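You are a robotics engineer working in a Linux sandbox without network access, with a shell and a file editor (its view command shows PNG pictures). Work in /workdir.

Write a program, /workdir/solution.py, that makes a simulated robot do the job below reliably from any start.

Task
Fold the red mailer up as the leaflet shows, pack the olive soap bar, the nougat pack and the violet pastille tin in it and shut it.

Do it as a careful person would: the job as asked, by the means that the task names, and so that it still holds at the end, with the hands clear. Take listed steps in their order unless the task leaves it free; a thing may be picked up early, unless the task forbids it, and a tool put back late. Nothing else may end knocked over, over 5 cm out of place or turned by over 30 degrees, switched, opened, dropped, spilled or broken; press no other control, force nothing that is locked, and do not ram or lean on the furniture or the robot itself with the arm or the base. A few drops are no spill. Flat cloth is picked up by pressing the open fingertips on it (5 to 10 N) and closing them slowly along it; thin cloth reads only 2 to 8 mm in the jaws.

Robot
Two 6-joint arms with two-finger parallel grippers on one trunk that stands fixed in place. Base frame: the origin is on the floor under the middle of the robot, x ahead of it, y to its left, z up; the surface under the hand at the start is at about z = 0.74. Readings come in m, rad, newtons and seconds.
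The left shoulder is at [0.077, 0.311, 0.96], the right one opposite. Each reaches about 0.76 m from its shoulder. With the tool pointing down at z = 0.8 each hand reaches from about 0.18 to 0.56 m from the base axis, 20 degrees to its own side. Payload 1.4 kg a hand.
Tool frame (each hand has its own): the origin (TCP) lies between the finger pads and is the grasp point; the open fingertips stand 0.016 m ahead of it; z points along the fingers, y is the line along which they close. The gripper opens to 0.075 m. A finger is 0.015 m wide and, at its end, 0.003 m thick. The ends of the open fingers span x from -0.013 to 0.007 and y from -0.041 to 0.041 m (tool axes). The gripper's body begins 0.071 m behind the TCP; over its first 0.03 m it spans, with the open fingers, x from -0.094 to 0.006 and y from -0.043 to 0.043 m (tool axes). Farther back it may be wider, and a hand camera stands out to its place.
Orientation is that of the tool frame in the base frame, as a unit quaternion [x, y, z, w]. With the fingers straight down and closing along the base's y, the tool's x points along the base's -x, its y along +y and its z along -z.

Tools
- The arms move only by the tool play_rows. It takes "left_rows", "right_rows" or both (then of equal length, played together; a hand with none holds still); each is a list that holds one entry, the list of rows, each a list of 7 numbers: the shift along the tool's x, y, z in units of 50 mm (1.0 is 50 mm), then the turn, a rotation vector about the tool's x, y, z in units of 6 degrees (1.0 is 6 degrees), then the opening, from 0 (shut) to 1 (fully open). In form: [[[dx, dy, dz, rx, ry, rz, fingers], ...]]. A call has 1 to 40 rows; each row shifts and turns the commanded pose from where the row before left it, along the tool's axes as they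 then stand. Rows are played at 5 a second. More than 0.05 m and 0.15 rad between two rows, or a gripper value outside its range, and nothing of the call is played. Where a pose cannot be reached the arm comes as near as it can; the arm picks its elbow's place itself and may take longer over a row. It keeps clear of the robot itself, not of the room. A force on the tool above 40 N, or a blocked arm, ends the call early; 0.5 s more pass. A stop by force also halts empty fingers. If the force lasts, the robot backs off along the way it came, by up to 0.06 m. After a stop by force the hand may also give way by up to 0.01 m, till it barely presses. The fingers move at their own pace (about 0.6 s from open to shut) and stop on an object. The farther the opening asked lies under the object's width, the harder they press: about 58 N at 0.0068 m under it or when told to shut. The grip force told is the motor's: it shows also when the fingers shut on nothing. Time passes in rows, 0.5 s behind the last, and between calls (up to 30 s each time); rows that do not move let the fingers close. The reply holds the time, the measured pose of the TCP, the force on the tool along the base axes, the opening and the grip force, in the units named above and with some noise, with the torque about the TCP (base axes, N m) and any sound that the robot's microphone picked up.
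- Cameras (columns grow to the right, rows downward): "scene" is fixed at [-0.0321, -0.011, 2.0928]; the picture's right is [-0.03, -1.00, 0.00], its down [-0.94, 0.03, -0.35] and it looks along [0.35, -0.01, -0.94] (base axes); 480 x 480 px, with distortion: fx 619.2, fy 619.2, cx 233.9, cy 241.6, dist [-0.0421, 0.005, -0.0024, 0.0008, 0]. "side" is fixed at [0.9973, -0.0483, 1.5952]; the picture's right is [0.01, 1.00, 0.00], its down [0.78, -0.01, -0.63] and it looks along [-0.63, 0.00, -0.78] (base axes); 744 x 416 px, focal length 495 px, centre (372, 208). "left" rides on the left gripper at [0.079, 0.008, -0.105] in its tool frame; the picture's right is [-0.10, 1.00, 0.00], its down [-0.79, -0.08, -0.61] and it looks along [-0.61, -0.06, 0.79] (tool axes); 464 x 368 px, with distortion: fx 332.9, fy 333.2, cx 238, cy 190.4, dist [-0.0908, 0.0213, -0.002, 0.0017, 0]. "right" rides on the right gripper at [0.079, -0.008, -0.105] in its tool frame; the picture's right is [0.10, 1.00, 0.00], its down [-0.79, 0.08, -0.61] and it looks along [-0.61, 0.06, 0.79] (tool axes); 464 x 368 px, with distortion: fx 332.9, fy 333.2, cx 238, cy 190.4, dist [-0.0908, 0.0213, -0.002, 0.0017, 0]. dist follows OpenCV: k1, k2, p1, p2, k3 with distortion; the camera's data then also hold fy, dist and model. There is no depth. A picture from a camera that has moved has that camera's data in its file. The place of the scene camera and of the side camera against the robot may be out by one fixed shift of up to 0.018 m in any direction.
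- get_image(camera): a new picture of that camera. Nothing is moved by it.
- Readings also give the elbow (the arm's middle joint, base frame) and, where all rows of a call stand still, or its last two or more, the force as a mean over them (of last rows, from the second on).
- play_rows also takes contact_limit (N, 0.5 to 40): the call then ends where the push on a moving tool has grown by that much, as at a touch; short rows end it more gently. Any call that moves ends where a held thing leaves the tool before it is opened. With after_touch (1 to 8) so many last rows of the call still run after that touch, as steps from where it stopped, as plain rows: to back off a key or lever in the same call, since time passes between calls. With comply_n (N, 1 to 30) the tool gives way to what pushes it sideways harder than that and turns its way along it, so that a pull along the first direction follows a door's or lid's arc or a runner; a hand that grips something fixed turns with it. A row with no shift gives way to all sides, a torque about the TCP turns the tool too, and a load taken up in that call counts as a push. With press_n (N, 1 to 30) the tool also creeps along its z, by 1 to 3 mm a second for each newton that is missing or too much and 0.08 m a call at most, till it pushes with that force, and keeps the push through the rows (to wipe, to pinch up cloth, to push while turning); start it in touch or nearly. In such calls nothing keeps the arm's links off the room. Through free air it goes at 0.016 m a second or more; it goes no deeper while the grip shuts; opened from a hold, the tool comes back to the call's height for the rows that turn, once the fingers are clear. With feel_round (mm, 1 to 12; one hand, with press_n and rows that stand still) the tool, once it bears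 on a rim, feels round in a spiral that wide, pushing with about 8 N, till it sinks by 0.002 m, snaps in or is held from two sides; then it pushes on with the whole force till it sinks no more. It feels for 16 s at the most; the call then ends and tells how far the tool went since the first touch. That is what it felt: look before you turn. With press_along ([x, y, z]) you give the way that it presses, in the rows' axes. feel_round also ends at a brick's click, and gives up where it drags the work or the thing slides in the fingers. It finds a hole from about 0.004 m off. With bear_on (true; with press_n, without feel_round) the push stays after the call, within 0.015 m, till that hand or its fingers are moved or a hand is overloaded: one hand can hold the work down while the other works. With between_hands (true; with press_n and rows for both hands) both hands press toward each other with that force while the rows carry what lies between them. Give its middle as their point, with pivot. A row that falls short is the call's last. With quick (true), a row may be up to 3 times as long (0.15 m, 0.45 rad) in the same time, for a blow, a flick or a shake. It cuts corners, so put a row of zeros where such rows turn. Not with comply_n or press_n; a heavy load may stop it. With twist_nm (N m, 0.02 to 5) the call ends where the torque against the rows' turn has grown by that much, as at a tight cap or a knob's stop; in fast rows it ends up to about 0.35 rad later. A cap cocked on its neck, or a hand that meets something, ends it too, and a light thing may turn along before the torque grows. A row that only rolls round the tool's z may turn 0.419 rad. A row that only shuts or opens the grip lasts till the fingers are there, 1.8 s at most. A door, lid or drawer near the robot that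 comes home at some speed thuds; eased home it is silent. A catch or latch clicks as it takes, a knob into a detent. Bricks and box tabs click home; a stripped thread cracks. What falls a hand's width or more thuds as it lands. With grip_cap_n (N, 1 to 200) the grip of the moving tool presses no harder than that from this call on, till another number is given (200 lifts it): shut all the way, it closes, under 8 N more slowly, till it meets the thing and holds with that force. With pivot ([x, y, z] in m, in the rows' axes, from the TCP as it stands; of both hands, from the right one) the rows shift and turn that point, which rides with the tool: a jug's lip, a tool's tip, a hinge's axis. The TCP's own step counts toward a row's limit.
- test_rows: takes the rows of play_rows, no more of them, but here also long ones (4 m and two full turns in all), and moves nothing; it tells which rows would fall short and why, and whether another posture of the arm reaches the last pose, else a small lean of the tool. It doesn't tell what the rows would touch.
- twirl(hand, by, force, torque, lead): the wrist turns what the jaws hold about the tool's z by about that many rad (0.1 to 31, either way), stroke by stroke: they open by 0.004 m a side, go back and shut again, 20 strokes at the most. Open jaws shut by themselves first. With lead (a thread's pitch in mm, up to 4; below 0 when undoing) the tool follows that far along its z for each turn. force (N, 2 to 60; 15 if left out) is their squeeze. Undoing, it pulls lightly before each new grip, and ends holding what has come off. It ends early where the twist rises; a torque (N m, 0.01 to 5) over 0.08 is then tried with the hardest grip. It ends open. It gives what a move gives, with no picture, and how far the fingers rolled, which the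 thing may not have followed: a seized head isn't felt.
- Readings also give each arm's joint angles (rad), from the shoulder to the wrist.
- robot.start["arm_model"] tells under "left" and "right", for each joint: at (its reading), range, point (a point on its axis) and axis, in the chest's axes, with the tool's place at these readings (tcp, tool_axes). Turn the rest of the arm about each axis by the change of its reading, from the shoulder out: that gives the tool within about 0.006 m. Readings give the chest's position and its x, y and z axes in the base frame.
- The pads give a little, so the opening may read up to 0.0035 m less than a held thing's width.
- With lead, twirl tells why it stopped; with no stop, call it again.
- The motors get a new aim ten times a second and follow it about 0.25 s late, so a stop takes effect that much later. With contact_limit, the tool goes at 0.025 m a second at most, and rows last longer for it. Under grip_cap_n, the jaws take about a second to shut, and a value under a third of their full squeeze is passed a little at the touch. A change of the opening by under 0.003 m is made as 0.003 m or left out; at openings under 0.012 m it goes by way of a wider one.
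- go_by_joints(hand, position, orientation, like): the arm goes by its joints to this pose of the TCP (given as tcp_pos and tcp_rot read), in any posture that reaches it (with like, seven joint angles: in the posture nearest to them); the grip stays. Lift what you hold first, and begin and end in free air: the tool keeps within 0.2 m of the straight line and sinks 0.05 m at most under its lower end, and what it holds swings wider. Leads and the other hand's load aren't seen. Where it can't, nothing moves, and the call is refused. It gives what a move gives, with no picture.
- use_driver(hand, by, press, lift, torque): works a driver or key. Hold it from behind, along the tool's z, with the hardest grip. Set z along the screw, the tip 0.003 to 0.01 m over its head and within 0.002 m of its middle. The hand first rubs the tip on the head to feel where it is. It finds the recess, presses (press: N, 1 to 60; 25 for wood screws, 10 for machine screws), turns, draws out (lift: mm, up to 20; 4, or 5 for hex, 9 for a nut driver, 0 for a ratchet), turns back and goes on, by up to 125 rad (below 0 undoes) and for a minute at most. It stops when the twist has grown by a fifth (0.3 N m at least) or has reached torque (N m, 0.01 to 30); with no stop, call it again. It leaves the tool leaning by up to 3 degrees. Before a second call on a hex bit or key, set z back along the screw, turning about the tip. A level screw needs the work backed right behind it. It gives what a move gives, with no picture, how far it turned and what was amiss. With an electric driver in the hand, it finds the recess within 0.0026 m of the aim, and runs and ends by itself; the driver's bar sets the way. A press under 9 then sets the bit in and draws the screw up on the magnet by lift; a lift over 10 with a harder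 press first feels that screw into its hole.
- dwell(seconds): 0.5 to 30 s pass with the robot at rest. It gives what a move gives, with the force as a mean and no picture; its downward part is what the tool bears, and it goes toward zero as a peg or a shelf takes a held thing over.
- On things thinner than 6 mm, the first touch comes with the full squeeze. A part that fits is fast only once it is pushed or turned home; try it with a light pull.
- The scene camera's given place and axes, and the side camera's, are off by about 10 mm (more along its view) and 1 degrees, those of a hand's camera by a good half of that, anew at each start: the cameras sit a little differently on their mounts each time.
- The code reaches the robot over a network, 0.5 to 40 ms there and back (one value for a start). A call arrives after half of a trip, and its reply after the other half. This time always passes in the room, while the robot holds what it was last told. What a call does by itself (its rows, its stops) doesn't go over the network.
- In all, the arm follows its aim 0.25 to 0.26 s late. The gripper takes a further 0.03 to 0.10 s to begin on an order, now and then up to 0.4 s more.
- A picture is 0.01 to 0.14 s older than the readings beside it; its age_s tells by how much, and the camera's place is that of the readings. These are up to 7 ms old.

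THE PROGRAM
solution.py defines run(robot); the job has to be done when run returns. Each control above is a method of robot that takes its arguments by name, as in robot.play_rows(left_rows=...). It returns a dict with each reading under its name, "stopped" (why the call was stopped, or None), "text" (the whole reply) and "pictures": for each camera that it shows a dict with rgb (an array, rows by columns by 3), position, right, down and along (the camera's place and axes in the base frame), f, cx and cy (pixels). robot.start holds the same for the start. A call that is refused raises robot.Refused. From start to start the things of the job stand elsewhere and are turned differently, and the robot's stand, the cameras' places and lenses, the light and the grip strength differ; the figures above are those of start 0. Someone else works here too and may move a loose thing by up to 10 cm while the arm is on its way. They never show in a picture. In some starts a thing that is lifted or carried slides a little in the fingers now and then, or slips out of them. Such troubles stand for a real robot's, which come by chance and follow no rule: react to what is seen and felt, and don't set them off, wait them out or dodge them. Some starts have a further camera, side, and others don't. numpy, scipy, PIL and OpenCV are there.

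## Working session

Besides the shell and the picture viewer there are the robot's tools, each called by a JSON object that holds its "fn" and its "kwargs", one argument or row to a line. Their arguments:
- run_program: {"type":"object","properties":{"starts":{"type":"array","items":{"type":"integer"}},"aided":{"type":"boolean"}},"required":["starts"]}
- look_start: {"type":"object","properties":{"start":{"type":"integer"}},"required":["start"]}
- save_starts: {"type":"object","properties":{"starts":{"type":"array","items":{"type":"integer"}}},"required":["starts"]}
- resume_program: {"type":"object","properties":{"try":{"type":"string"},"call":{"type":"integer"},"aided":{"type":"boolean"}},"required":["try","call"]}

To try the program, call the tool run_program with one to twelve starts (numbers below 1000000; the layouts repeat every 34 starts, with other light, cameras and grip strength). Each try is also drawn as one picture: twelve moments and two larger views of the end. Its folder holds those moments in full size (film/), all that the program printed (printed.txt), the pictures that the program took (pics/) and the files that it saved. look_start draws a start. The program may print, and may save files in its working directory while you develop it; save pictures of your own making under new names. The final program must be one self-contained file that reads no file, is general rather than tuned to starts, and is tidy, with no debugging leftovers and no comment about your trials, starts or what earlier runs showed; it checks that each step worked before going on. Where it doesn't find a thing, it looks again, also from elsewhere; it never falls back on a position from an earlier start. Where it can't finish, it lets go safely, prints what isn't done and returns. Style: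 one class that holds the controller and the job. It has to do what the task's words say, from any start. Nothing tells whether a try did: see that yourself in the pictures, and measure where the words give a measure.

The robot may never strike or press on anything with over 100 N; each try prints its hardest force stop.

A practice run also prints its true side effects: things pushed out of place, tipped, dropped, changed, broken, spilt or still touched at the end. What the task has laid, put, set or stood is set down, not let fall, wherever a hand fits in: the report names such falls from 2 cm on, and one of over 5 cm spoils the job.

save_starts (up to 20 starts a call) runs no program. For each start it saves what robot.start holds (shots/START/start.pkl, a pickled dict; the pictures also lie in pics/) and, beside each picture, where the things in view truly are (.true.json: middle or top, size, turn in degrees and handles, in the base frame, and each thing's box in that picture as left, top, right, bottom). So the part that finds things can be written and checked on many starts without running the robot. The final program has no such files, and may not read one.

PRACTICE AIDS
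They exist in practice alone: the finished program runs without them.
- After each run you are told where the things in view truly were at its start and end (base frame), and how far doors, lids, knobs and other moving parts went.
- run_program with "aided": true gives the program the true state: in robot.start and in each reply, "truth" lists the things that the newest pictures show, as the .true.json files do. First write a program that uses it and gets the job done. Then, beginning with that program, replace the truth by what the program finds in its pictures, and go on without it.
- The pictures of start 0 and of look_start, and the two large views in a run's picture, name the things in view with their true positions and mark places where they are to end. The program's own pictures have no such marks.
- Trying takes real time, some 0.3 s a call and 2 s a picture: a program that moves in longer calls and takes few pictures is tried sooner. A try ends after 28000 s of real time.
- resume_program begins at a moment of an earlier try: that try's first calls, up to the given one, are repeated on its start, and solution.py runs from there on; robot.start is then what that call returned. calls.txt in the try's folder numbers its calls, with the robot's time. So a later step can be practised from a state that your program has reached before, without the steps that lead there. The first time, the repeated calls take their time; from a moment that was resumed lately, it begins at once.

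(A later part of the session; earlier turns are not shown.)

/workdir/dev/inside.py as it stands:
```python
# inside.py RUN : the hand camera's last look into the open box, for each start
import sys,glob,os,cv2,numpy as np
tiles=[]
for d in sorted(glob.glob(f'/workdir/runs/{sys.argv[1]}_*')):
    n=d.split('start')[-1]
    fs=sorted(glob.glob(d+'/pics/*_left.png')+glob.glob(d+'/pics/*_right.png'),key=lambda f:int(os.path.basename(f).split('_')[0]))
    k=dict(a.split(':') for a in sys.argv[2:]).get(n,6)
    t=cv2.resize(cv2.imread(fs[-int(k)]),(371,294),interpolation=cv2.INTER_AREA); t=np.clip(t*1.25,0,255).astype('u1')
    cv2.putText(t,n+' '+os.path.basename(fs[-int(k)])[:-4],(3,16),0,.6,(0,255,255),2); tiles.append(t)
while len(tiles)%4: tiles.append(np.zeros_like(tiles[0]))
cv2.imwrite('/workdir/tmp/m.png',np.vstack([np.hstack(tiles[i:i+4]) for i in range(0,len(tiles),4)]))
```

View /workdir/tmp/m.png

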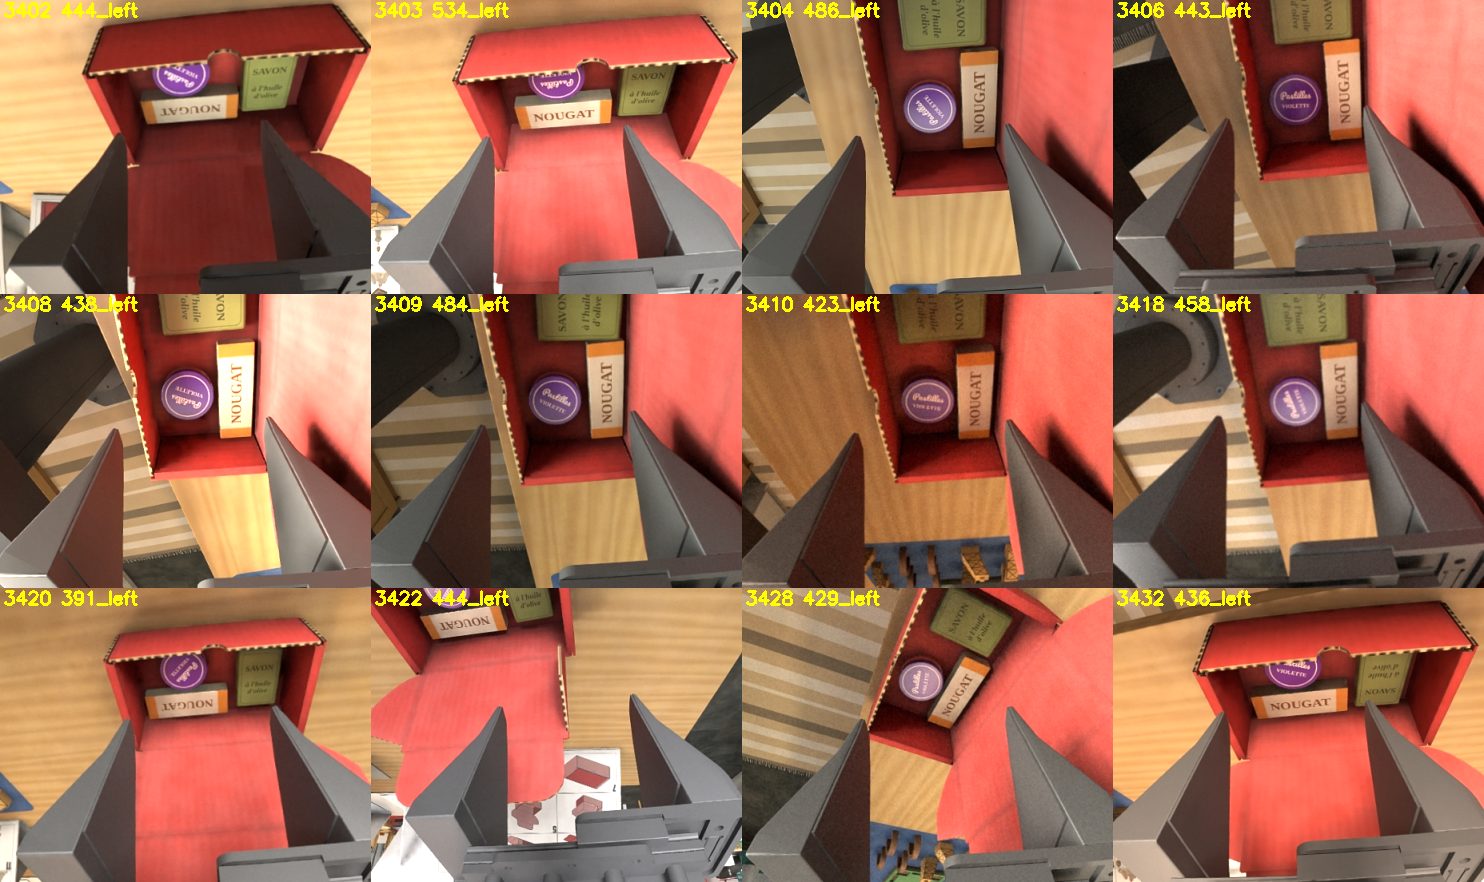

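```bash
cd /workdir; head -3 runs/085_start3403/calls.txt | cut -c1-250; for s in 3403 3408 3432; do echo == $s; grep -n -i -E 'stop|left the' runs/085_start$s/calls.txt | cut -c1-200 | head; ls runs/085_start$s/pics | grep png | sed 's/.png//; s/_scene/s/; s/_side/d/; s/_left/L/; s/_right/R/' | tr '\n' ' ' | cut -c1-900; echo; done
```

```text
1 3.5 s play_rows
2 7.5 s play_rows
3 7.5 s get_image
== 3403
000L 000R 000s 000d 004s 005d 007L 010L 012L 015L 017L 020L 025R 027R 030R 032R 035R 037R 040s 041d 042s 043d 044s 045d 046s 047d 049L 073s 074d 075s 076d 079R 107s 108d 109s 110d 111s 112d 113s 114d 115s 116d 118R 138s 139d 142s 143d 147s 148d 157s 158d 159s 160d 167s 168d 173s 174d 181s 182d 189s 190d 192s 193d 197s 198d 205s 206d 208s 209d 211s 212d 219s 220d 222s 223d 246s 247d 249s 250d 255s 256d 258s 259d 274s 275d 279s 280d 283s 284d 300L 302s 303d 307s 308d 311s 312d 330R 332s 333d 335s 336d 339s 340d 349s 350d 358s 359d 375s 376d 377R 384s 385d 388s 389d 392s 393d 403s 404d 420s 421d 422L 430s 431d 433s 434d 439s 440d 441s 442d 444L 450s 451d 465L 467s 468d 469s 470d 472R 478s 479d 490R 492s 493d 494s 495d 496s 497d 499L 510s 511d 512s 513d 515L 520s 521d 534L 536s 537d 540s 541d 544s 545d 571L 574s 575d 578s 579d 582s 583d 609R 611s 612d 614s 615d 620s 621d 623s 624d 634L 636s 

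== 3408
000L 000R 000s 000d 004s 005d 008L 010L 013L 016L 018L 021L 025R 028R 030R 033R 036R 038R 041s 042d 043s 044d 045s 046d 047s 048d 057s 058d 059s 060d 062R 080s 081d 084s 085d 090s 091d 100s 101d 104s 105d 130s 131d 134s 135d 140s 141d 143s 144d 159s 160d 165s 166d 169s 170d 186L 188s 189d 191s 192d 195s 196d 213R 215s 216d 219s 220d 223s 224d 233s 234d 242s 243d 259s 260d 261R 268s 269d 272s 273d 276s 277d 286s 287d 302s 303d 304L 315s 316d 318s 319d 324s 325d 326s 327d 329L 339s 340d 349L 351s 352d 353s 354d 356R 366s 367d 368s 369d 371L 373s 374d 375s 376d 378R 388s 389d 399R 401s 402d 408R 410s 411d 412s 413d 415L 423s 424d 438L 440s 441d 446s 447d 450s 451d 477L 479s 480d 482s 483d 486s 487d 490s 491d 517R 519s 520d 524s 525d 530s 531d 533s 534d 545L 547s 548d 552s 553d 558s 559d 563s 564d 574L 577R 580s 581d 

== 3432
000L 000R 000s 000d 004s 005d 007L 010L 012L 015L 017L 020L 025R 027R 030R 032R 035R 037R 040s 041d 042s 043d 044s 045d 049s 050d 054s 055d 064s 065d 068s 069d 095s 096d 100s 101d 107s 108d 110s 111d 128s 129d 132s 133d 136s 137d 155L 158s 159d 160s 161d 163L 177s 178d 179s 180d 181s 182d 183s 184d 185s 186d 188L 204s 205d 210s 211d 214s 215d 233R 235s 236d 239s 240d 243s 244d 254s 255d 263s 264d 280s 281d 282R 289s 290d 293s 294d 297s 298d 308s 309d 331s 332d 333L 339s 340d 343s 344d 349s 350d 351s 352d 354L 360s 361d 373L 375s 376d 377s 378d 380R 386s 387d 399R 401s 402d 406s 407d 412s 413d 414s 415d 417L 424s 425d 436L 438s 439d 442s 443d 446s 447d 474L 476s 477d 481s 482d 485s 486d 513R 515s 516d 518s 519d 524s 525d 527s 528d 538L 540s 541d 545s 546d 559L 563R 565s 566d 
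```

```bash
cd /workdir; cat > dev/mont.py <<'EOF'
import sys,glob,cv2,numpy as np
T=[]
for a in sys.argv[1:]:
    r,ps=a.split(':')
    for p in ps.split(','):
        f=glob.glob(f'/workdir/runs/*{r}/pics/{p}_*.png')[0]; im=cv2.imread(f); s=min(370/im.shape[1],290/im.shape[0]); im=cv2.resize(im,None,fx=s,fy=s,interpolation=cv2.INTER_AREA)
        t=np.zeros((290,370,3),'u1'); t[:im.shape[0],:im.shape[1]]=im[:290,:370]; cv2.putText(t,r[-4:]+' '+p,(3,16),0,.6,(0,255,255),2); T.append(t)
while len(T)%4: T.append(np.zeros_like(T[0]))
cv2.imwrite('/workdir/tmp/m.png',np.vstack([np.hstack(T[i:i+4]) for i in range(0,len(T),4)]))
EOF
python3 dev/mont.py 085_start3403:079,107,118,138 085_start3408:356,366,477,479 085_start3432:160,163,177,188; sed -n 72,104p runs/085_start3403/calls.txt | tr '\n' ';'
```

```text
72 124.2 s play_rows;73 126.1 s play_rows;74 129.4 s play_rows;75 130.1 s play_rows;76 130.8 s play_rows;77 134.2 s play_rows;78 134.9 s play_rows;79 135.6 s play_rows;80 136.4 s play_rows;81 138.3 s play_rows;82 139.0 s play_rows;83 140.3 s play_rows;84 141.2 s play_rows;85 143.7 s play_rows;86 145.0 s play_rows;87 149.8 s play_rows;88 149.8 s get_image;89 149.8 s get_image;90 150.1 s get_image;91 150.1 s get_image;92 150.8 s get_image;93 150.8 s get_image;94 151.5 s get_image;95 151.5 s get_image;96 152.2 s get_image;97 152.2 s get_image;98 158.6 s play_rows;99 158.6 s get_image;100 159.8 s play_rows;101 160.5 s play_rows;102 161.2 s play_rows;103 162.9 s play_rows;104 165.6 s play_rows;
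```

View /workdir/tmp/m.png

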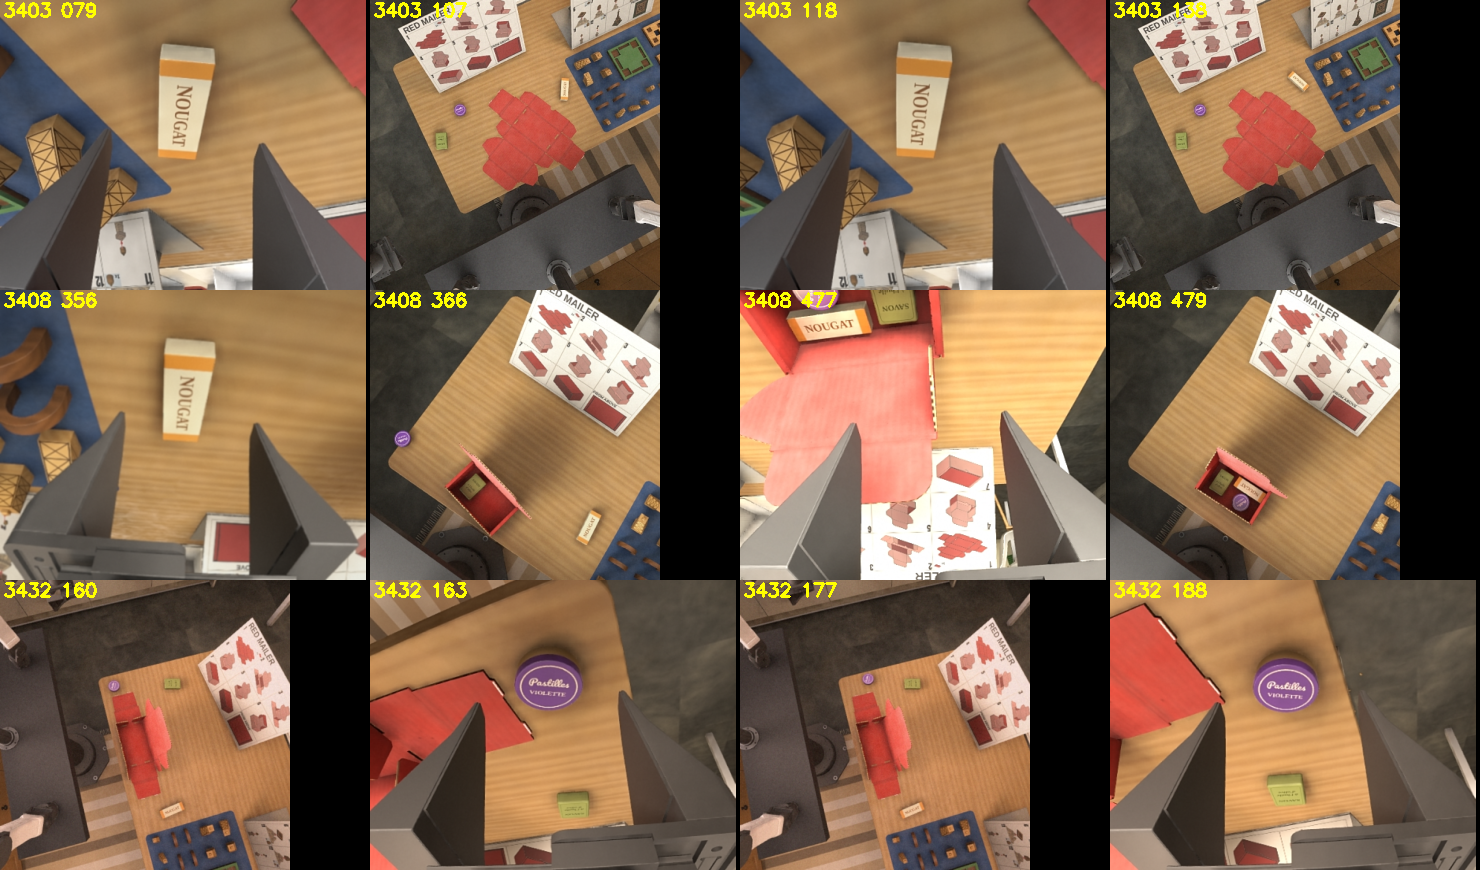

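```bash
cd /workdir; cmp solution.py tmp/final_085.py && echo same
```

```text
same
```

{"fn": "run_program", "kwargs": {
  "starts": [6801,6805,6807,6811,6812,6813,6814,6815,6816,6817,6819,6833],
  "aided": false
}}

```text
start 6801: the program ran to its end; ended at 1397 s after 640 calls; force stops 0; side effects: none; picture: runs/086_start6801/film.png
truly, at the start (base frame, m): red mailer middle [0.401, 0.063, 0.741], turned -62.0 degrees; olive soap bar middle [0.581, 0.275, 0.748], turned -79.0 degrees; red mailer inside top [0.405, 0.065, 0.743], turned -62.0 degrees; nougat pack middle [0.292, -0.176, 0.748], turned 31.0 degrees; violet pastille tin middle [0.424, 0.339, 0.748], turned -101.0 degrees; red mailer front wall middle [0.326, 0.024, 0.741], turned to 0.0 degrees (shut 90.0, open 0.0); red mailer right front ear middle [0.379, -0.076, 0.741], turned to -0.0 degrees (shut 90.0, open 0.0); red mailer left inner wall middle [0.311, 0.235, 0.741], turned to 0.0 degrees (shut 90.0, open 0.0); red mailer left wall top middle [0.327, 0.205, 0.741], turned to 0.0 degrees (shut 90.0, open 0.0); red mailer left front ear middle [0.274, 0.125, 0.741], turned to -0.0 degrees (shut 90.0, open 0.0); red mailer left outer wall middle [0.343, 0.174, 0.741], turned to -0.0 degrees (shut 90.0, open 0.0); red mailer left back ear middle [0.423, 0.203, 0.741], turned to 0.0 degrees (shut 90.0, open 0.0); red mailer right outer wall middle [0.459, -0.048, 0.741], turned to -0.0 degrees (shut 90.0, open 0.0); red mailer right wall top middle [0.475, -0.078, 0.741], turned to 0.0 degrees (shut 90.0, open 0.0); red mailer right inner wall middle [0.491, -0.109, 0.741], turned to 0.0 degrees (shut 90.0, open 0.0); red mailer left lid wing middle [0.503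, 0.235, 0.741], turned to 0.0 degrees (shut 90.0, open 0.0)
truly, at the end (base frame, m): red mailer middle [0.514, 0.119, 0.741], turned -82.0 degrees; nougat pack middle [0.543, 0.092, 0.751], turned 7.0 degrees; violet pastille tin middle [0.496, 0.079, 0.752], turned -82.0 degrees; small tower leg middle [0.299, -0.446, 0.766], turned 0.0 degrees; small tower leg middle [0.305, -0.383, 0.766], turned 90.0 degrees; small tower leg middle [0.299, -0.503, 0.766], turned -90.0 degrees; tower arch middle [0.368, -0.42, 0.762], turned -90.0 degrees; small tower leg middle [0.299, -0.314, 0.766], turned -90.0 degrees; tower arch middle [0.368, -0.335, 0.762], turned -90.0 degrees; narrow tower shaft middle [0.34, -0.56, 0.761], turned -90.0 degrees; tower arch middle [0.42, -0.42, 0.762], turned -90.0 degrees; tower arch middle [0.42, -0.335, 0.762], turned -90.0 degrees; large tower leg middle [0.487, -0.417, 0.773], turned -90.0 degrees; large tower leg middle [0.497, -0.331, 0.773], turned 180.0 degrees; tower base middle [0.5, -0.555, 0.747], turned -90.0 degrees; large tower leg middle [0.57, -0.417, 0.773], turned -90.0 degrees
truly, parts that move: red mailer front wall turns from 90 (shut) to 0 (open) degrees: 0 at the start, -0.6 to 145.9 on the way, 90.8 at the end; red mailer right front ear turns from 90 (shut) to 0 (open) degrees: -0 at the start, -21.7 to 151.5 on the way, 89.5 at the end; red mailer left inner wall turns from 90 (shut) to 0 (open) degrees: 0 at the start, 0 to 115.5 on the way, 91.7 at the end; red mailer left wall top turns from 90 (shut) to 0 (open) degrees: 0 at the start, -0.2 to 98.2 on the way, 87.7 at the end; red mailer left front ear turns from 90 (shut) to 0 (open) degrees: -0 at the start, -21.7 to 157.6 on the way, 89.5 at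 the end; red mailer left outer wall turns from 90 (shut) to 0 (open) degrees: -0 at the start, -0 to 90.4 on the way, 89.6 at the end; red mailer left back ear turns from 90 (shut) to 0 (open) degrees: 0 at the start, -21.3 to 141.5 on the way, 89.5 at the end; red mailer right outer wall turns from 90 (shut) to 0 (open) degrees: -0 at the start, -0 to 90.7 on the way, 89.6 at the end
While moving the pastille tin aside: stopped in row 3 (left hand): the held thing left the tool; the commanded pose is now the measured one
While shutting the lid: the front wall is not in the jaws
While shutting the lid: the front wall is not in the jaws
While shutting the lid: the front wall is not in the jaws
While shutting the lid: the front wall is not in the jaws
While shutting the lid: the front wall is not in the jaws
While shutting the lid: the front wall is not in the jaws
Not done: shutting the lid, and all that comes after it.

start 6805: the program ran to its end; ended at 1381 s after 656 calls; force stops 0; side effects: none; picture: runs/086_start6805/film.png
truly, at the start (base frame, m): red mailer middle [0.392, 0.013, 0.741], turned -108.0 degrees; olive soap bar middle [0.277, 0.232, 0.748], turned 5.0 degrees; red mailer inside top [0.396, 0.012, 0.743], turned -108.0 degrees; nougat pack middle [0.608, -0.229, 0.748], turned -93.0 degrees; violet pastille tin middle [0.335, 0.322, 0.748], turned 78.0 degrees; tower arch middle [0.368, -0.42, 0.762], turned -90.0 degrees; small tower leg middle [0.299, -0.503, 0.766], turned -90.0 degrees; small tower leg middle [0.299, -0.446, 0.766], turned 0.0 degrees; tower arch middle [0.42, -0.42, 0.762], turned -90.0 degrees; narrow tower shaft middle [0.34, -0.56, 0.761], turned -90.0 degrees; small tower leg middle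 [0.305, -0.383, 0.766], turned 90.0 degrees; large tower leg middle [0.487, -0.417, 0.773], turned -90.0 degrees; tower arch middle [0.368, -0.335, 0.762], turned -90.0 degrees; tower arch middle [0.42, -0.335, 0.762], turned -90.0 degrees; small tower leg middle [0.299, -0.314, 0.766], turned -90.0 degrees; tower base middle [0.5, -0.555, 0.747], turned -90.0 degrees
truly, at the end (base frame, m): red mailer left wall top middle [0.371, 0.141, 0.804], turned to 91.1 degrees (shut 90.0, open 0.0); red mailer left outer wall middle [0.37, 0.144, 0.773], turned to 89.6 degrees (shut 90.0, open 0.0); red mailer left inner wall middle [0.372, 0.137, 0.773], turned to 88.3 degrees (shut 90.0, open 0.0); red mailer left lid wing middle [0.374, 0.133, 0.779], turned to 89.0 degrees (shut 90.0, open 0.0); small tower leg middle [0.299, -0.503, 0.766], turned -90.0 degrees; small tower leg middle [0.299, -0.446, 0.766], turned 0.0 degrees; small tower leg middle [0.305, -0.383, 0.766], turned 90.0 degrees; narrow tower shaft middle [0.34, -0.56, 0.761], turned -90.0 degrees; red mailer lid middle [0.389, 0.052, 0.802], turned to 91.5 degrees (shut 90.0, open 0.0)
truly, parts that move: red mailer left front ear turns from 90 (shut) to 0 (open) degrees: -0 at the start, -21.3 to 155.6 on the way, 89.5 at the end; red mailer left inner wall turns from 90 (shut) to 0 (open) degrees: 0 at the start, 0 to 113.3 on the way, 88.3 at the end; red mailer left wall top turns from 90 (shut) to 0 (open) degrees: 0 at the start, -0.2 to 98.2 on the way, 91.1 at the end; red mailer left outer wall turns from 90 (shut) to 0 (open) degrees: -0 at the start, -0 to 90.4 on the way, 89.6 at the end; red mailer front wall turns from 90 (shut) to 0 (open) degrees: 0 at the start, -4.6 to 145.7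 on the way, 89.4 at the end; red mailer left back ear turns from 90 (shut) to 0 (open) degrees: 0 at the start, -23.7 to 139.2 on the way, 89.5 at the end; red mailer right front ear turns from 90 (shut) to 0 (open) degrees: -0 at the start, -21.3 to 150.7 on the way, 89.5 at the end; red mailer back wall turns from 90 (shut) to 0 (open) degrees: -0 at the start, -0 to 146.3 on the way, 91 at the end
While moving the pastille tin aside: stopped in row 3 (left hand): the held thing left the tool; the commanded pose is now the measured one
The mailer is folded, packed and shut.

start 6807: the program ran to its end; ended at 1047 s after 489 calls; force stops 0; side effects: none; picture: runs/086_start6807/film.png
truly, at the start (base frame, m): red mailer middle [0.364, 0.035, 0.741], turned -105.0 degrees; olive soap bar middle [0.545, 0.195, 0.748], turned 86.0 degrees; red mailer inside top [0.367, 0.034, 0.743], turned -105.0 degrees; nougat pack middle [0.381, -0.317, 0.748], turned -85.0 degrees; violet pastille tin middle [0.528, 0.288, 0.748], turned -9.0 degrees; red mailer left front ear middle [0.312, 0.167, 0.741], turned to -0.0 degrees (shut 90.0, open 0.0); red mailer left wall top middle [0.405, 0.189, 0.741], turned to 0.0 degrees (shut 90.0, open 0.0); red mailer left inner wall middle [0.414, 0.222, 0.741], turned to 0.0 degrees (shut 90.0, open 0.0); red mailer left outer wall middle [0.396, 0.156, 0.741], turned to -0.0 degrees (shut 90.0, open 0.0); red mailer right front ear middle [0.253, -0.053, 0.741], turned to -0.0 degrees (shut 90.0, open 0.0); red mailer front wall middle [0.281, 0.057, 0.741], turned to 0.0 degrees (shut 90.0, open 0.0); red mailer right outer wall middle [0.331, -0.086, 0.741], turned to -0.0 degrees (shut 90.0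, open 0.0); red mailer right wall top middle [0.322, -0.119, 0.741], turned to 0.0 degrees (shut 90.0, open 0.0); red mailer left back ear middle [0.475, 0.123, 0.741], turned to 0.0 degrees (shut 90.0, open 0.0); red mailer right inner wall middle [0.313, -0.152, 0.741], turned to 0.0 degrees (shut 90.0, open 0.0); red mailer right back ear middle [0.415, -0.097, 0.741], turned to 0.0 degrees (shut 90.0, open 0.0)
truly, at the end (base frame, m): small tower leg middle [0.305, -0.433, 0.766], turned 90.0 degrees; small tower leg middle [0.299, -0.496, 0.766], turned 0.0 degrees; small tower leg middle [0.299, -0.364, 0.766], turned -90.0 degrees; tower arch middle [0.368, -0.47, 0.762], turned -90.0 degrees; tower arch middle [0.368, -0.385, 0.762], turned -90.0 degrees; small tower leg middle [0.299, -0.553, 0.766], turned -90.0 degrees; tower arch middle [0.42, -0.47, 0.762], turned -90.0 degrees; tower arch middle [0.42, -0.385, 0.762], turned -90.0 degrees; narrow tower shaft middle [0.34, -0.61, 0.761], turned -90.0 degrees; large tower leg middle [0.487, -0.467, 0.773], turned -90.0 degrees; large tower leg middle [0.497, -0.381, 0.773], turned 180.0 degrees; red mailer left wall top middle [0.372, 0.126, 0.805], turned to 88.7 degrees (shut 90.0, open 0.0); tower base middle [0.5, -0.605, 0.747], turned -90.0 degrees; large tower leg middle [0.57, -0.467, 0.773], turned -90.0 degrees; large tower leg middle [0.57, -0.391, 0.773], turned 0.0 degrees; red mailer left outer wall middle [0.371, 0.129, 0.773], turned to 89.6 degrees (shut 90.0, open 0.0)
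truly, parts that move: red mailer left front ear turns from 90 (shut) to 0 (open) degrees: -0 at the start, -21.5 to 153.5 on the way, 89.5 at the end; red mailer left wall top turns from 90 (shut) to 0 (open) degrees: 0 at the start, -0.2 to 98.2 on the way, 88.7 at the end; red mailer left inner wall turns from 90 (shut) to 0 (open) degrees: 0 at the start, 0 to 110.7 on the way, 90.6 at the end; red mailer left outer wall turns from 90 (shut) to 0 (open) degrees: -0 at the start, -0 to 90.4 on the way, 89.6 at the end; red mailer right front ear turns from 90 (shut) to 0 (open) degrees: -0 at the start, -21.5 to 151.9 on the way, 89.5 at the end; red mailer front wall turns from 90 (shut) to 0 (open) degrees: 0 at the start, -2.2 to 145.8 on the way, 89.4 at the end; red mailer right outer wall turns from 90 (shut) to 0 (open) degrees: -0 at the start, -0 to 90.5 on the way, 89.6 at the end; red mailer right wall top turns from 90 (shut) to 0 (open) degrees: 0 at the start, 0 to 98 on the way, 87.1 at the end
The mailer is folded, packed and shut.

start 6811: the program ran to its end; ended at 1263 s after 584 calls; force stops 0; side effects: none; picture: runs/086_start6811/film.png
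truly, at the start (base frame, m): red mailer middle [0.531, -0.088, 0.741], turned 73.0 degrees; olive soap bar middle [0.451, 0.244, 0.748], turned -168.0 degrees; red mailer inside top [0.527, -0.087, 0.743], turned 73.0 degrees; nougat pack middle [0.359, -0.323, 0.748], turned -116.0 degrees; violet pastille tin middle [0.354, 0.169, 0.748], turned 8.0 degrees; red mailer left lid wing middle [0.338, -0.139, 0.741], turned to 0.0 degrees (shut 90.0, open 0.0); red mailer lid middle [0.368, -0.038, 0.741], turned to -0.0 degrees (shut 90.0, open 0.0); red mailer tuck flap middle [0.292, -0.015, 0.741], turned to -0.0 degrees (shut 90.0, open 0.0); red mailer left back ear middle [0.417, -0.172, 0.741], turned to 0.0 degrees (shut 90.0, open 0.0); red mailer right lid wing middle [0.399, 0.062, 0.741], turned to 0.0 degrees (shut 90.0, open 0.0); red mailer back wall middle [0.449, -0.063, 0.741], turned to -0.0 degrees (shut 90.0, open 0.0); red mailer left outer wall middle [0.494, -0.207, 0.741], turned to -0.0 degrees (shut 90.0, open 0.0); red mailer left wall top middle [0.484, -0.241, 0.741], turned to 0.0 degrees (shut 90.0, open 0.0); red mailer left inner wall middle [0.474, -0.273, 0.741], turned to 0.0 degrees (shut 90.0, open 0.0); red mailer right back ear middle [0.483, 0.046, 0.741], turned to 0.0 degrees (shut 90.0, open 0.0); small tower leg middle [0.349, -0.414, 0.766], turned -90.0 degrees
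truly, at the end (base frame, m): red mailer left wall top middle [0.379, 0.077, 0.805], turned to 85.1 degrees (shut 90.0, open 0.0); red mailer left outer wall middle [0.379, 0.081, 0.773], turned to 89.6 degrees (shut 90.0, open 0.0); red mailer left inner wall middle [0.38, 0.073, 0.774], turned to 94.2 degrees (shut 90.0, open 0.0); red mailer left lid wing middle [0.382, 0.07, 0.779], turned to 89.1 degrees (shut 90.0, open 0.0)
truly, parts that move: red mailer left lid wing turns from 90 (shut) to 0 (open) degrees: 0 at the start, 0 to 149 on the way, 89.1 at the end; red mailer lid turns from 90 (shut) to 0 (open) degrees: -0 at the start, -3.6 to 91.5 on the way, 91.5 at the end; red mailer tuck flap turns from 90 (shut) to 0 (open) degrees: -0 at the start, -0.2 to 129.2 on the way, 88.1 at the end; red mailer left back ear turns from 90 (shut) to 0 (open) degrees: 0 at the start, -21.2 to 148.4 on the way, 89.5 at the end; red mailer right lid wing turns from 90 (shut) to 0 (open) degrees: 0 at the start, 0 to 155 on the way, 92.4 at the end; red mailer back wall turns from 90 (shut) to 0 (open) degrees: -0 at the start, -0.1 to 145.4 on the way, 91 at the end; red mailer left outer wall turns from 90 (shut) to 0 (open) degrees: -0 at the start, -0 to 90.4 on the way, 89.6 at the end; red mailer left wall top turns from 90 (shut) to 0 (open) degrees: 0 at the start, -0.1 to 98.1 on the way, 85.1 at the end
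While moving the pastille tin aside: the pastille tin is no longer where it was
The mailer is folded, packed and shut.

start 6812: the program ran to its end; ended at 1162 s after 525 calls; force stops 0; side effects: none; picture: runs/086_start6812/film.png
truly, at the start (base frame, m): red mailer middle [0.463, -0.247, 0.741], turned -2.0 degrees; olive soap bar middle [0.412, 0.178, 0.748], turned -151.0 degrees; red mailer inside top [0.463, -0.243, 0.743], turned -2.0 degrees; nougat pack middle [0.359, -0.417, 0.748], turned 88.0 degrees; violet pastille tin middle [0.331, 0.04, 0.748], turned 84.0 degrees; red mailer left inner wall middle [0.269, -0.241, 0.741], turned to 0.0 degrees (shut 90.0, open 0.0); red mailer left lid wing middle [0.362, -0.074, 0.741], turned to 0.0 degrees (shut 90.0, open 0.0); red mailer left wall top middle [0.303, -0.242, 0.741], turned to 0.0 degrees (shut 90.0, open 0.0); red mailer left front ear middle [0.347, -0.327, 0.741], turned to -0.0 degrees (shut 90.0, open 0.0); red mailer left outer wall middle [0.338, -0.243, 0.741], turned to -0.0 degrees (shut 90.0, open 0.0); small tower leg middle [0.299, -0.464, 0.766], turned -90.0 degrees; red mailer tuck flap middle [0.47, 0.003, 0.741], turned to -0.0 degrees (shut 90.0, open 0.0); red mailer left back ear middle [0.351, -0.159, 0.741], turned to 0.0 degrees (shut 90.0, open 0.0); red mailer lid middle [0.467, -0.077, 0.741], turned to -0.0 degrees (shut 90.0, open 0.0); tower arch middle [0.368, -0.485, 0.762], turned -90.0 degrees; red mailer front wall middle [0.46, -0.332, 0.741], turned to 0.0 degrees (shut 90.0, open 0.0)
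truly, at the end (base frame, m): small tower leg middle [0.299, -0.464, 0.766], turned -90.0 degrees; small tower leg middle [0.305, -0.533, 0.766], turned 90.0 degrees; small tower leg middle [0.299, -0.596, 0.766], turned 0.0 degrees; small tower leg middle [0.299, -0.653, 0.766], turned -90.0 degrees; red mailer left wall top middle [0.373, 0.056, 0.805], turned to 87.9 degrees (shut 90.0, open 0.0); red mailer left outer wall middle [0.372, 0.059, 0.773], turned to 89.6 degrees (shut 90.0, open 0.0)
truly, parts that move: red mailer left inner wall turns from 90 (shut) to 0 (open) degrees: 0 at the start, 0 to 113.3 on the way, 91.4 at the end; red mailer left lid wing turns from 90 (shut) to 0 (open) degrees: 0 at the start, 0 to 150.1 on the way, 89.6 at the end; red mailer left wall top turns from 90 (shut) to 0 (open) degrees: 0 at the start, -0.2 to 98.1 on the way, 87.9 at the end; red mailer left front ear turns from 90 (shut) to 0 (open) degrees: -0 at the start, -20.2 to 149.2 on the way, 89.5 at the end; red mailer left outer wall turns from 90 (shut) to 0 (open) degrees: -0 at the start, -0 to 90.4 on the way, 89.6 at the end; red mailer tuck flap turns from 90 (shut) to 0 (open) degrees: -0 at the start, -0 to 127.7 on the way, 90.1 at the end; red mailer left back ear turns from 90 (shut) to 0 (open) degrees: 0 at the start, -21.9 to 144 on the way, 89.5 at the end; red mailer lid turns from 90 (shut) to 0 (open) degrees: -0 at the start, -3.6 to 90.3 on the way, 89.5 at the end
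The mailer is folded, packed and shut.

start 6813: the program ran to its end; ended at 1204 s after 548 calls; force stops 1, the hardest at 40 N; side effects: none; picture: runs/086_start6813/film.png
truly, at the start (base frame, m): red mailer middle [0.485, 0.033, 0.741], turned 65.0 degrees; olive soap bar middle [0.378, 0.28, 0.748], turned 36.0 degrees; red mailer inside top [0.481, 0.034, 0.743], turned 65.0 degrees; nougat pack middle [0.473, -0.257, 0.748], turned 125.0 degrees; violet pastille tin middle [0.275, 0.278, 0.748], turned -39.0 degrees; red mailer tuck flap middle [0.258, 0.137, 0.741], turned to -0.0 degrees (shut 90.0, open 0.0); red mailer lid middle [0.331, 0.103, 0.741], turned to -0.0 degrees (shut 90.0, open 0.0); red mailer right lid wing middle [0.375, 0.199, 0.741], turned to 0.0 degrees (shut 90.0, open 0.0); red mailer left lid wing middle [0.287, 0.008, 0.741], turned to 0.0 degrees (shut 90.0, open 0.0); red mailer left back ear middle [0.361, -0.036, 0.741], turned to 0.0 degrees (shut 90.0, open 0.0); red mailer back wall middle [0.407, 0.068, 0.741], turned to -0.0 degrees (shut 90.0, open 0.0); red mailer right back ear middle [0.456, 0.171, 0.741], turned to 0.0 degrees (shut 90.0, open 0.0); red mailer left inner wall middle [0.404, -0.144, 0.741], turned to 0.0 degrees (shut 90.0, open 0.0); red mailer left wall top middle [0.419, -0.113, 0.741], turned to 0.0 degrees (shut 90.0, open 0.0); red mailer left outer wall middle [0.433, -0.081, 0.741], turned to -0.0 degrees (shut 90.0, open 0.0); red mailer right outer wall middle [0.537, 0.146, 0.741], turned to -0.0 degrees (shut 90.0, open 0.0)
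truly, at the end (base frame, m): red mailer left wall top middle [0.358, 0.124, 0.804], turned to 92.6 degrees (shut 90.0, open 0.0); red mailer left outer wall middle [0.357, 0.127, 0.773], turned to 89.6 degrees (shut 90.0, open 0.0); red mailer left lid wing middle [0.36, 0.116, 0.781], turned to 89.7 degrees (shut 90.0, open 0.0); red mailer left inner wall middle [0.359, 0.12, 0.773], turned to 86.7 degrees (shut 90.0, open 0.0); small tower leg middle [0.299, -0.553, 0.766], turned -90.0 degrees; small tower leg middle [0.305, -0.433, 0.766], turned 90.0 degrees; small tower leg middle [0.299, -0.364, 0.766], turned -90.0 degrees
truly, parts that move: red mailer tuck flap turns from 90 (shut) to 0 (open) degrees: -0 at the start, -0 to 125.4 on the way, 90.3 at the end; red mailer lid turns from 90 (shut) to 0 (open) degrees: -0 at the start, -3.7 to 90.4 on the way, 89.4 at the end; red mailer right lid wing turns from 90 (shut) to 0 (open) degrees: 0 at the start, -1.2 to 154.7 on the way, 91.6 at the end; red mailer left lid wing turns from 90 (shut) to 0 (open) degrees: 0 at the start, 0 to 150.2 on the way, 89.7 at the end; red mailer left back ear turns from 90 (shut) to 0 (open) degrees: 0 at the start, -24 to 150.2 on the way, 89.5 at the end; red mailer back wall turns from 90 (shut) to 0 (open) degrees: -0 at the start, -0.1 to 146.4 on the way, 91.2 at the end; red mailer right back ear turns from 90 (shut) to 0 (open) degrees: 0 at the start, -24.1 to 146 on the way, 89.5 at the end; red mailer left inner wall turns from 90 (shut) to 0 (open) degrees: 0 at the start, 0 to 119.7 on the way, 86.7 at the end
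While turning the blank: stopped in row 30 (right hand): the force on the tool passed its limit at 40 N (the readings are from after the stop); the commanded pose is now the measured one
The mailer is folded, packed and shut.

start 6814: the program ran to its end; ended at 329 s after 233 calls; force stops 0; side effects: tw arch3 tipped; tw strut0 tipped; tw arch3 was pushed out of place; tw strut0 was pushed out of place; picture: runs/086_start6814/film.png
truly, at the start (base frame, m): red mailer middle [0.531, -0.176, 0.741], turned 76.0 degrees; olive soap bar middle [0.439, 0.082, 0.748], turned 155.0 degrees; red mailer inside top [0.527, -0.175, 0.743], turned 76.0 degrees; nougat pack middle [0.414, -0.389, 0.748], turned 52.0 degrees; violet pastille tin middle [0.537, 0.171, 0.748], turned 47.0 degrees; red mailer left lid wing middle [0.341, -0.238, 0.741], turned to 0.0 degrees (shut 90.0, open 0.0); red mailer left back ear middle [0.423, -0.267, 0.741], turned to 0.0 degrees (shut 90.0, open 0.0); red mailer lid middle [0.366, -0.136, 0.741], turned to -0.0 degrees (shut 90.0, open 0.0); red mailer tuck flap middle [0.288, -0.117, 0.741], turned to -0.0 degrees (shut 90.0, open 0.0); red mailer back wall middle [0.448, -0.156, 0.741], turned to -0.0 degrees (shut 90.0, open 0.0); small tower leg middle [0.349, -0.464, 0.766], turned -90.0 degrees; red mailer left outer wall middle [0.502, -0.298, 0.741], turned to -0.0 degrees (shut 90.0, open 0.0); red mailer left wall top middle [0.493, -0.331, 0.741], turned to 0.0 degrees (shut 90.0, open 0.0); red mailer left inner wall middle [0.485, -0.365, 0.741], turned to 0.0 degrees (shut 90.0, open 0.0); red mailer right lid wing middle [0.391, -0.034, 0.741], turned to 0.0 degrees (shut 90.0, open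 0.0); tower arch middle [0.418, -0.485, 0.762], turned -90.0 degrees
truly, at the end (base frame, m): red mailer middle [0.373, -0.286, 0.751], turned 152.0 degrees; olive soap bar middle [0.671, -0.378, 0.748], turned 90.0 degrees; red mailer inside top [0.371, -0.29, 0.753], turned 152.0 degrees; violet pastille tin middle [0.574, 0.199, 0.749], turned 42.0 degrees; red mailer lid middle [0.293, -0.435, 0.765], turned to -0.6 degrees (shut 90.0, open 0.0); red mailer tuck flap middle [0.256, -0.506, 0.771], turned to 0.0 degrees (shut 90.0, open 0.0); red mailer right lid wing middle [0.2, -0.386, 0.764], turned to 1.0 degrees (shut 90.0, open 0.0); red mailer back wall middle [0.332, -0.362, 0.758], turned to 0.0 degrees (shut 90.0, open 0.0); red mailer left lid wing middle [0.386, -0.485, 0.767], turned to 1.3 degrees (shut 90.0, open 0.0); red mailer right back ear middle [0.233, -0.307, 0.757], turned to 0.5 degrees (shut 90.0, open 0.0); small tower leg middle [0.355, -0.533, 0.766], turned 90.0 degrees; red mailer left back ear middle [0.434, -0.413, 0.76], turned to -0.2 degrees (shut 90.0, open 0.0); small tower leg middle [0.349, -0.596, 0.766], turned 0.0 degrees; tower arch middle [0.418, -0.57, 0.762], turned -90.0 degrees; tower arch middle [0.439, -0.485, 0.746], turned -90.0 degrees; tower arch middle [0.47, -0.485, 0.762], turned -90.0 degrees
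truly, parts that move: red mailer left lid wing turns from 90 (shut) to 0 (open) degrees: 0 at the start, -5.4 to 1.3 on the way, 1.3 at the end; red mailer left back ear turns from 90 (shut) to 0 (open) degrees: 0 at the start, -0.2 to 0 on the way, -0.2 at the end; red mailer lid turns from 90 (shut) to 0 (open) degrees: -0 at the start, -3 to -0 on the way, -0.6 at the end; red mailer tuck flap turns from 90 (shut) to 0 (open) degrees: -0 at the start, -0 to 0.6 on the way, 0 at the end; red mailer back wall turns from 90 (shut) to 0 (open) degrees: -0 at the start, -0.6 to -0 on the way, 0 at the end; red mailer left outer wall turns from 90 (shut) to 0 (open) degrees: -0 at the start, -2 to -0 on the way, -0.5 at the end; red mailer left wall top turns from 90 (shut) to 0 (open) degrees: 0 at the start, -0.5 to 0 on the way, -0.5 at the end; red mailer left inner wall turns from 90 (shut) to 0 (open) degrees: 0 at the start, -0.3 to 0 on the way, -0.3 at the end
While moving the nougat pack aside: the nougat pack is no longer where it was
While moving the nougat pack aside: the nougat pack is no longer where it was
While moving the nougat pack aside: the nougat pack is no longer where it was
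While moving the nougat pack aside: the nougat pack is no longer where it was
While moving the nougat pack aside: the nougat pack is no longer where it was
While moving the nougat pack aside: the nougat pack is no longer where it was
While moving the nougat pack aside: the nougat pack is no longer where it was
Not done: moving the nougat pack aside, and all that comes after it.

start 6815: the program ran to its end; ended at 1298 s after 607 calls; force stops 0; side effects: none; picture: runs/086_start6815/film.png
truly, at the start (base frame, m): red mailer middle [0.355, -0.054, 0.741], turned -61.0 degrees; olive soap bar middle [0.279, 0.228, 0.748], turned 19.0 degrees; red mailer inside top [0.359, -0.052, 0.743], turned -61.0 degrees; nougat pack middle [0.569, -0.164, 0.748], turned -170.0 degrees; violet pastille tin middle [0.6, 0.228, 0.748], turned 90.0 degrees; red mailer front wall middle [0.28, -0.095, 0.741], turned to 0.0 degrees (shut 90.0, open 0.0); red mailer right front ear middle [0.336, -0.194, 0.741], turned to -0.0 degrees (shut 90.0, open 0.0); red mailer right outer wall middle [0.415, -0.164, 0.741], turned to -0.0 degrees (shut 90.0, open 0.0); red mailer left inner wall middle [0.262, 0.116, 0.741], turned to 0.0 degrees (shut 90.0, open 0.0); red mailer left wall top middle [0.278, 0.086, 0.741], turned to 0.0 degrees (shut 90.0, open 0.0); red mailer left back ear middle [0.374, 0.086, 0.741], turned to 0.0 degrees (shut 90.0, open 0.0); red mailer left outer wall middle [0.295, 0.055, 0.741], turned to -0.0 degrees (shut 90.0, open 0.0); red mailer left front ear middle [0.227, 0.005, 0.741], turned to -0.0 degrees (shut 90.0, open 0.0); red mailer back wall middle [0.43, -0.013, 0.741], turned to -0.0 degrees (shut 90.0, open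 0.0); red mailer right wall top middle [0.432, -0.194, 0.741], turned to 0.0 degrees (shut 90.0, open 0.0); red mailer right back ear middle [0.483, -0.113, 0.741], turned to 0.0 degrees (shut 90.0, open 0.0)
truly, at the end (base frame, m): small tower leg middle [0.299, -0.546, 0.766], turned 0.0 degrees; small tower leg middle [0.305, -0.483, 0.766], turned 90.0 degrees; small tower leg middle [0.299, -0.603, 0.766], turned -90.0 degrees; small tower leg middle [0.299, -0.414, 0.766], turned -90.0 degrees; red mailer left wall top middle [0.4, 0.07, 0.804], turned to 93.4 degrees (shut 90.0, open 0.0); red mailer left outer wall middle [0.399, 0.073, 0.773], turned to 89.6 degrees (shut 90.0, open 0.0)
truly, parts that move: red mailer front wall turns from 90 (shut) to 0 (open) degrees: 0 at the start, -2.4 to 145.1 on the way, 89.4 at the end; red mailer right front ear turns from 90 (shut) to 0 (open) degrees: -0 at the start, -19.6 to 155.2 on the way, 89.5 at the end; red mailer right outer wall turns from 90 (shut) to 0 (open) degrees: -0 at the start, -0.1 to 90.7 on the way, 89.6 at the end; red mailer left inner wall turns from 90 (shut) to 0 (open) degrees: 0 at the start, 0 to 116.8 on the way, 85.9 at the end; red mailer left wall top turns from 90 (shut) to 0 (open) degrees: 0 at the start, -0.2 to 98.2 on the way, 93.4 at the end; red mailer left back ear turns from 90 (shut) to 0 (open) degrees: 0 at the start, -20.6 to 149.9 on the way, 89.5 at the end; red mailer left outer wall turns from 90 (shut) to 0 (open) degrees: -0 at the start, -0 to 90.4 on the way, 89.6 at the end; red mailer left front ear turns from 90 (shut) to 0 (open) degrees: -0 at the start, -19.6 to 149.4 on the way, 89.5 at the end
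While packing the pastille tin: the pastille tin is no longer where it was
While packing the pastille tin: the left hand does not get to its place
While packing the pastille tin: the pastille tin is not in the jaws
The mailer is folded, packed and shut.

start 6816: the program ran to its end; ended at 1115 s after 531 calls; force stops 0; side effects: none; picture: runs/086_start6816/film.png
truly, at the start (base frame, m): red mailer middle [0.335, 0.003, 0.741], turned -84.0 degrees; olive soap bar middle [0.542, 0.241, 0.748], turned -63.0 degrees; red mailer inside top [0.339, 0.004, 0.743], turned -84.0 degrees; nougat pack middle [0.363, -0.272, 0.748], turned 75.0 degrees; violet pastille tin middle [0.311, 0.303, 0.748], turned 12.0 degrees; red mailer right outer wall middle [0.349, -0.121, 0.741], turned to -0.0 degrees (shut 90.0, open 0.0); red mailer right front ear middle [0.264, -0.119, 0.741], turned to -0.0 degrees (shut 90.0, open 0.0); red mailer right wall top middle [0.353, -0.156, 0.741], turned to 0.0 degrees (shut 90.0, open 0.0); red mailer right inner wall middle [0.356, -0.19, 0.741], turned to 0.0 degrees (shut 90.0, open 0.0); red mailer right back ear middle [0.431, -0.101, 0.741], turned to 0.0 degrees (shut 90.0, open 0.0); red mailer front wall middle [0.25, -0.006, 0.741], turned to -0.0 degrees (shut 90.0, open 0.0); red mailer back wall middle [0.42, 0.013, 0.741], turned to -0.0 degrees (shut 90.0, open 0.0); red mailer right lid wing middle [0.515, -0.083, 0.741], turned to 0.0 degrees (shut 90.0, open 0.0); small tower leg middle [0.299, -0.364, 0.766], turned -90.0 degrees; red mailer lid middle [0.504, 0.022, 0.741], turned to -0.0 degrees (shut 90.0, open 0.0); red mailer left front ear middle [0.239, 0.107, 0.741], turned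 to -0.0 degrees (shut 90.0, open 0.0)
truly, at the end (base frame, m): red mailer middle [0.374, 0.035, 0.741], turned -76.0 degrees; small tower leg middle [0.305, -0.433, 0.766], turned 90.0 degrees; small tower leg middle [0.299, -0.496, 0.766], turned 0.0 degrees; small tower leg middle [0.299, -0.364, 0.766], turned -90.0 degrees; tower arch middle [0.368, -0.47, 0.762], turned -90.0 degrees; small tower leg middle [0.299, -0.553, 0.766], turned -90.0 degrees; tower arch middle [0.368, -0.385, 0.762], turned -90.0 degrees; tower arch middle [0.42, -0.47, 0.762], turned -90.0 degrees; tower arch middle [0.42, -0.385, 0.762], turned -90.0 degrees; narrow tower shaft middle [0.34, -0.61, 0.761], turned -90.0 degrees; large tower leg middle [0.487, -0.467, 0.773], turned -90.0 degrees; large tower leg middle [0.497, -0.381, 0.773], turned 180.0 degrees; red mailer left wall top middle [0.352, 0.123, 0.805], turned to 85.1 degrees (shut 90.0, open 0.0); tower base middle [0.5, -0.605, 0.747], turned -90.0 degrees; large tower leg middle [0.57, -0.467, 0.773], turned -90.0 degrees; large tower leg middle [0.57, -0.391, 0.773], turned 0.0 degrees
truly, parts that move: red mailer right outer wall turns from 90 (shut) to 0 (open) degrees: -0 at the start, -0 to 90.7 on the way, 89.6 at the end; red mailer right front ear turns from 90 (shut) to 0 (open) degrees: -0 at the start, -19.8 to 152.7 on the way, 89.5 at the end; red mailer right wall top turns from 90 (shut) to 0 (open) degrees: 0 at the start, 0 to 97.7 on the way, 92.9 at the end; red mailer right inner wall turns from 90 (shut) to 0 (open) degrees: 0 at the start, 0 to 114.7 on the way, 86.4 at the end; red mailer right back ear turns from 90 (shut) to 0 (open) degrees: 0 at the start, -19.4 to 146.5 on the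 way, 89.5 at the end; red mailer front wall turns from 90 (shut) to 0 (open) degrees: -0 at the start, -3.9 to 145.2 on the way, 89.4 at the end; red mailer back wall turns from 90 (shut) to 0 (open) degrees: -0 at the start, -0 to 144.7 on the way, 91 at the end; red mailer right lid wing turns from 90 (shut) to 0 (open) degrees: 0 at the start, 0 to 153.9 on the way, 91.1 at the end
While packing the nougat pack: stopped in row 6 (right hand): the held thing left the tool; the commanded pose is now the measured one
The mailer is folded, packed and shut.

start 6817: the program ran to its end; ended at 1153 s after 511 calls; force stops 0; side effects: none; picture: runs/086_start6817/film.png
truly, at the start (base frame, m): red mailer middle [0.445, 0.002, 0.741], turned -103.0 degrees; olive soap bar middle [0.44, 0.281, 0.748], turned -94.0 degrees; red mailer inside top [0.449, 0.001, 0.743], turned -103.0 degrees; nougat pack middle [0.597, -0.255, 0.748], turned 179.0 degrees; violet pastille tin middle [0.353, 0.244, 0.748], turned 26.0 degrees; red mailer right front ear middle [0.338, -0.091, 0.741], turned to -0.0 degrees (shut 90.0, open 0.0); red mailer left front ear middle [0.388, 0.131, 0.741], turned to -0.0 degrees (shut 90.0, open 0.0); red mailer right wall top middle [0.41, -0.154, 0.741], turned to 0.0 degrees (shut 90.0, open 0.0); red mailer right outer wall middle [0.417, -0.12, 0.741], turned to -0.0 degrees (shut 90.0, open 0.0); red mailer right inner wall middle [0.402, -0.188, 0.741], turned to 0.0 degrees (shut 90.0, open 0.0); red mailer left wall top middle [0.481, 0.158, 0.741], turned to 0.0 degrees (shut 90.0, open 0.0); red mailer left inner wall middle [0.488, 0.191, 0.741], turned to 0.0 degrees (shut 90.0, open 0.0); red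 mailer front wall middle [0.362, 0.021, 0.741], turned to 0.0 degrees (shut 90.0, open 0.0); red mailer left outer wall middle [0.473, 0.124, 0.741], turned to -0.0 degrees (shut 90.0, open 0.0); red mailer right back ear middle [0.502, -0.128, 0.741], turned to 0.0 degrees (shut 90.0, open 0.0); small tower leg middle [0.349, -0.364, 0.766], turned -90.0 degrees
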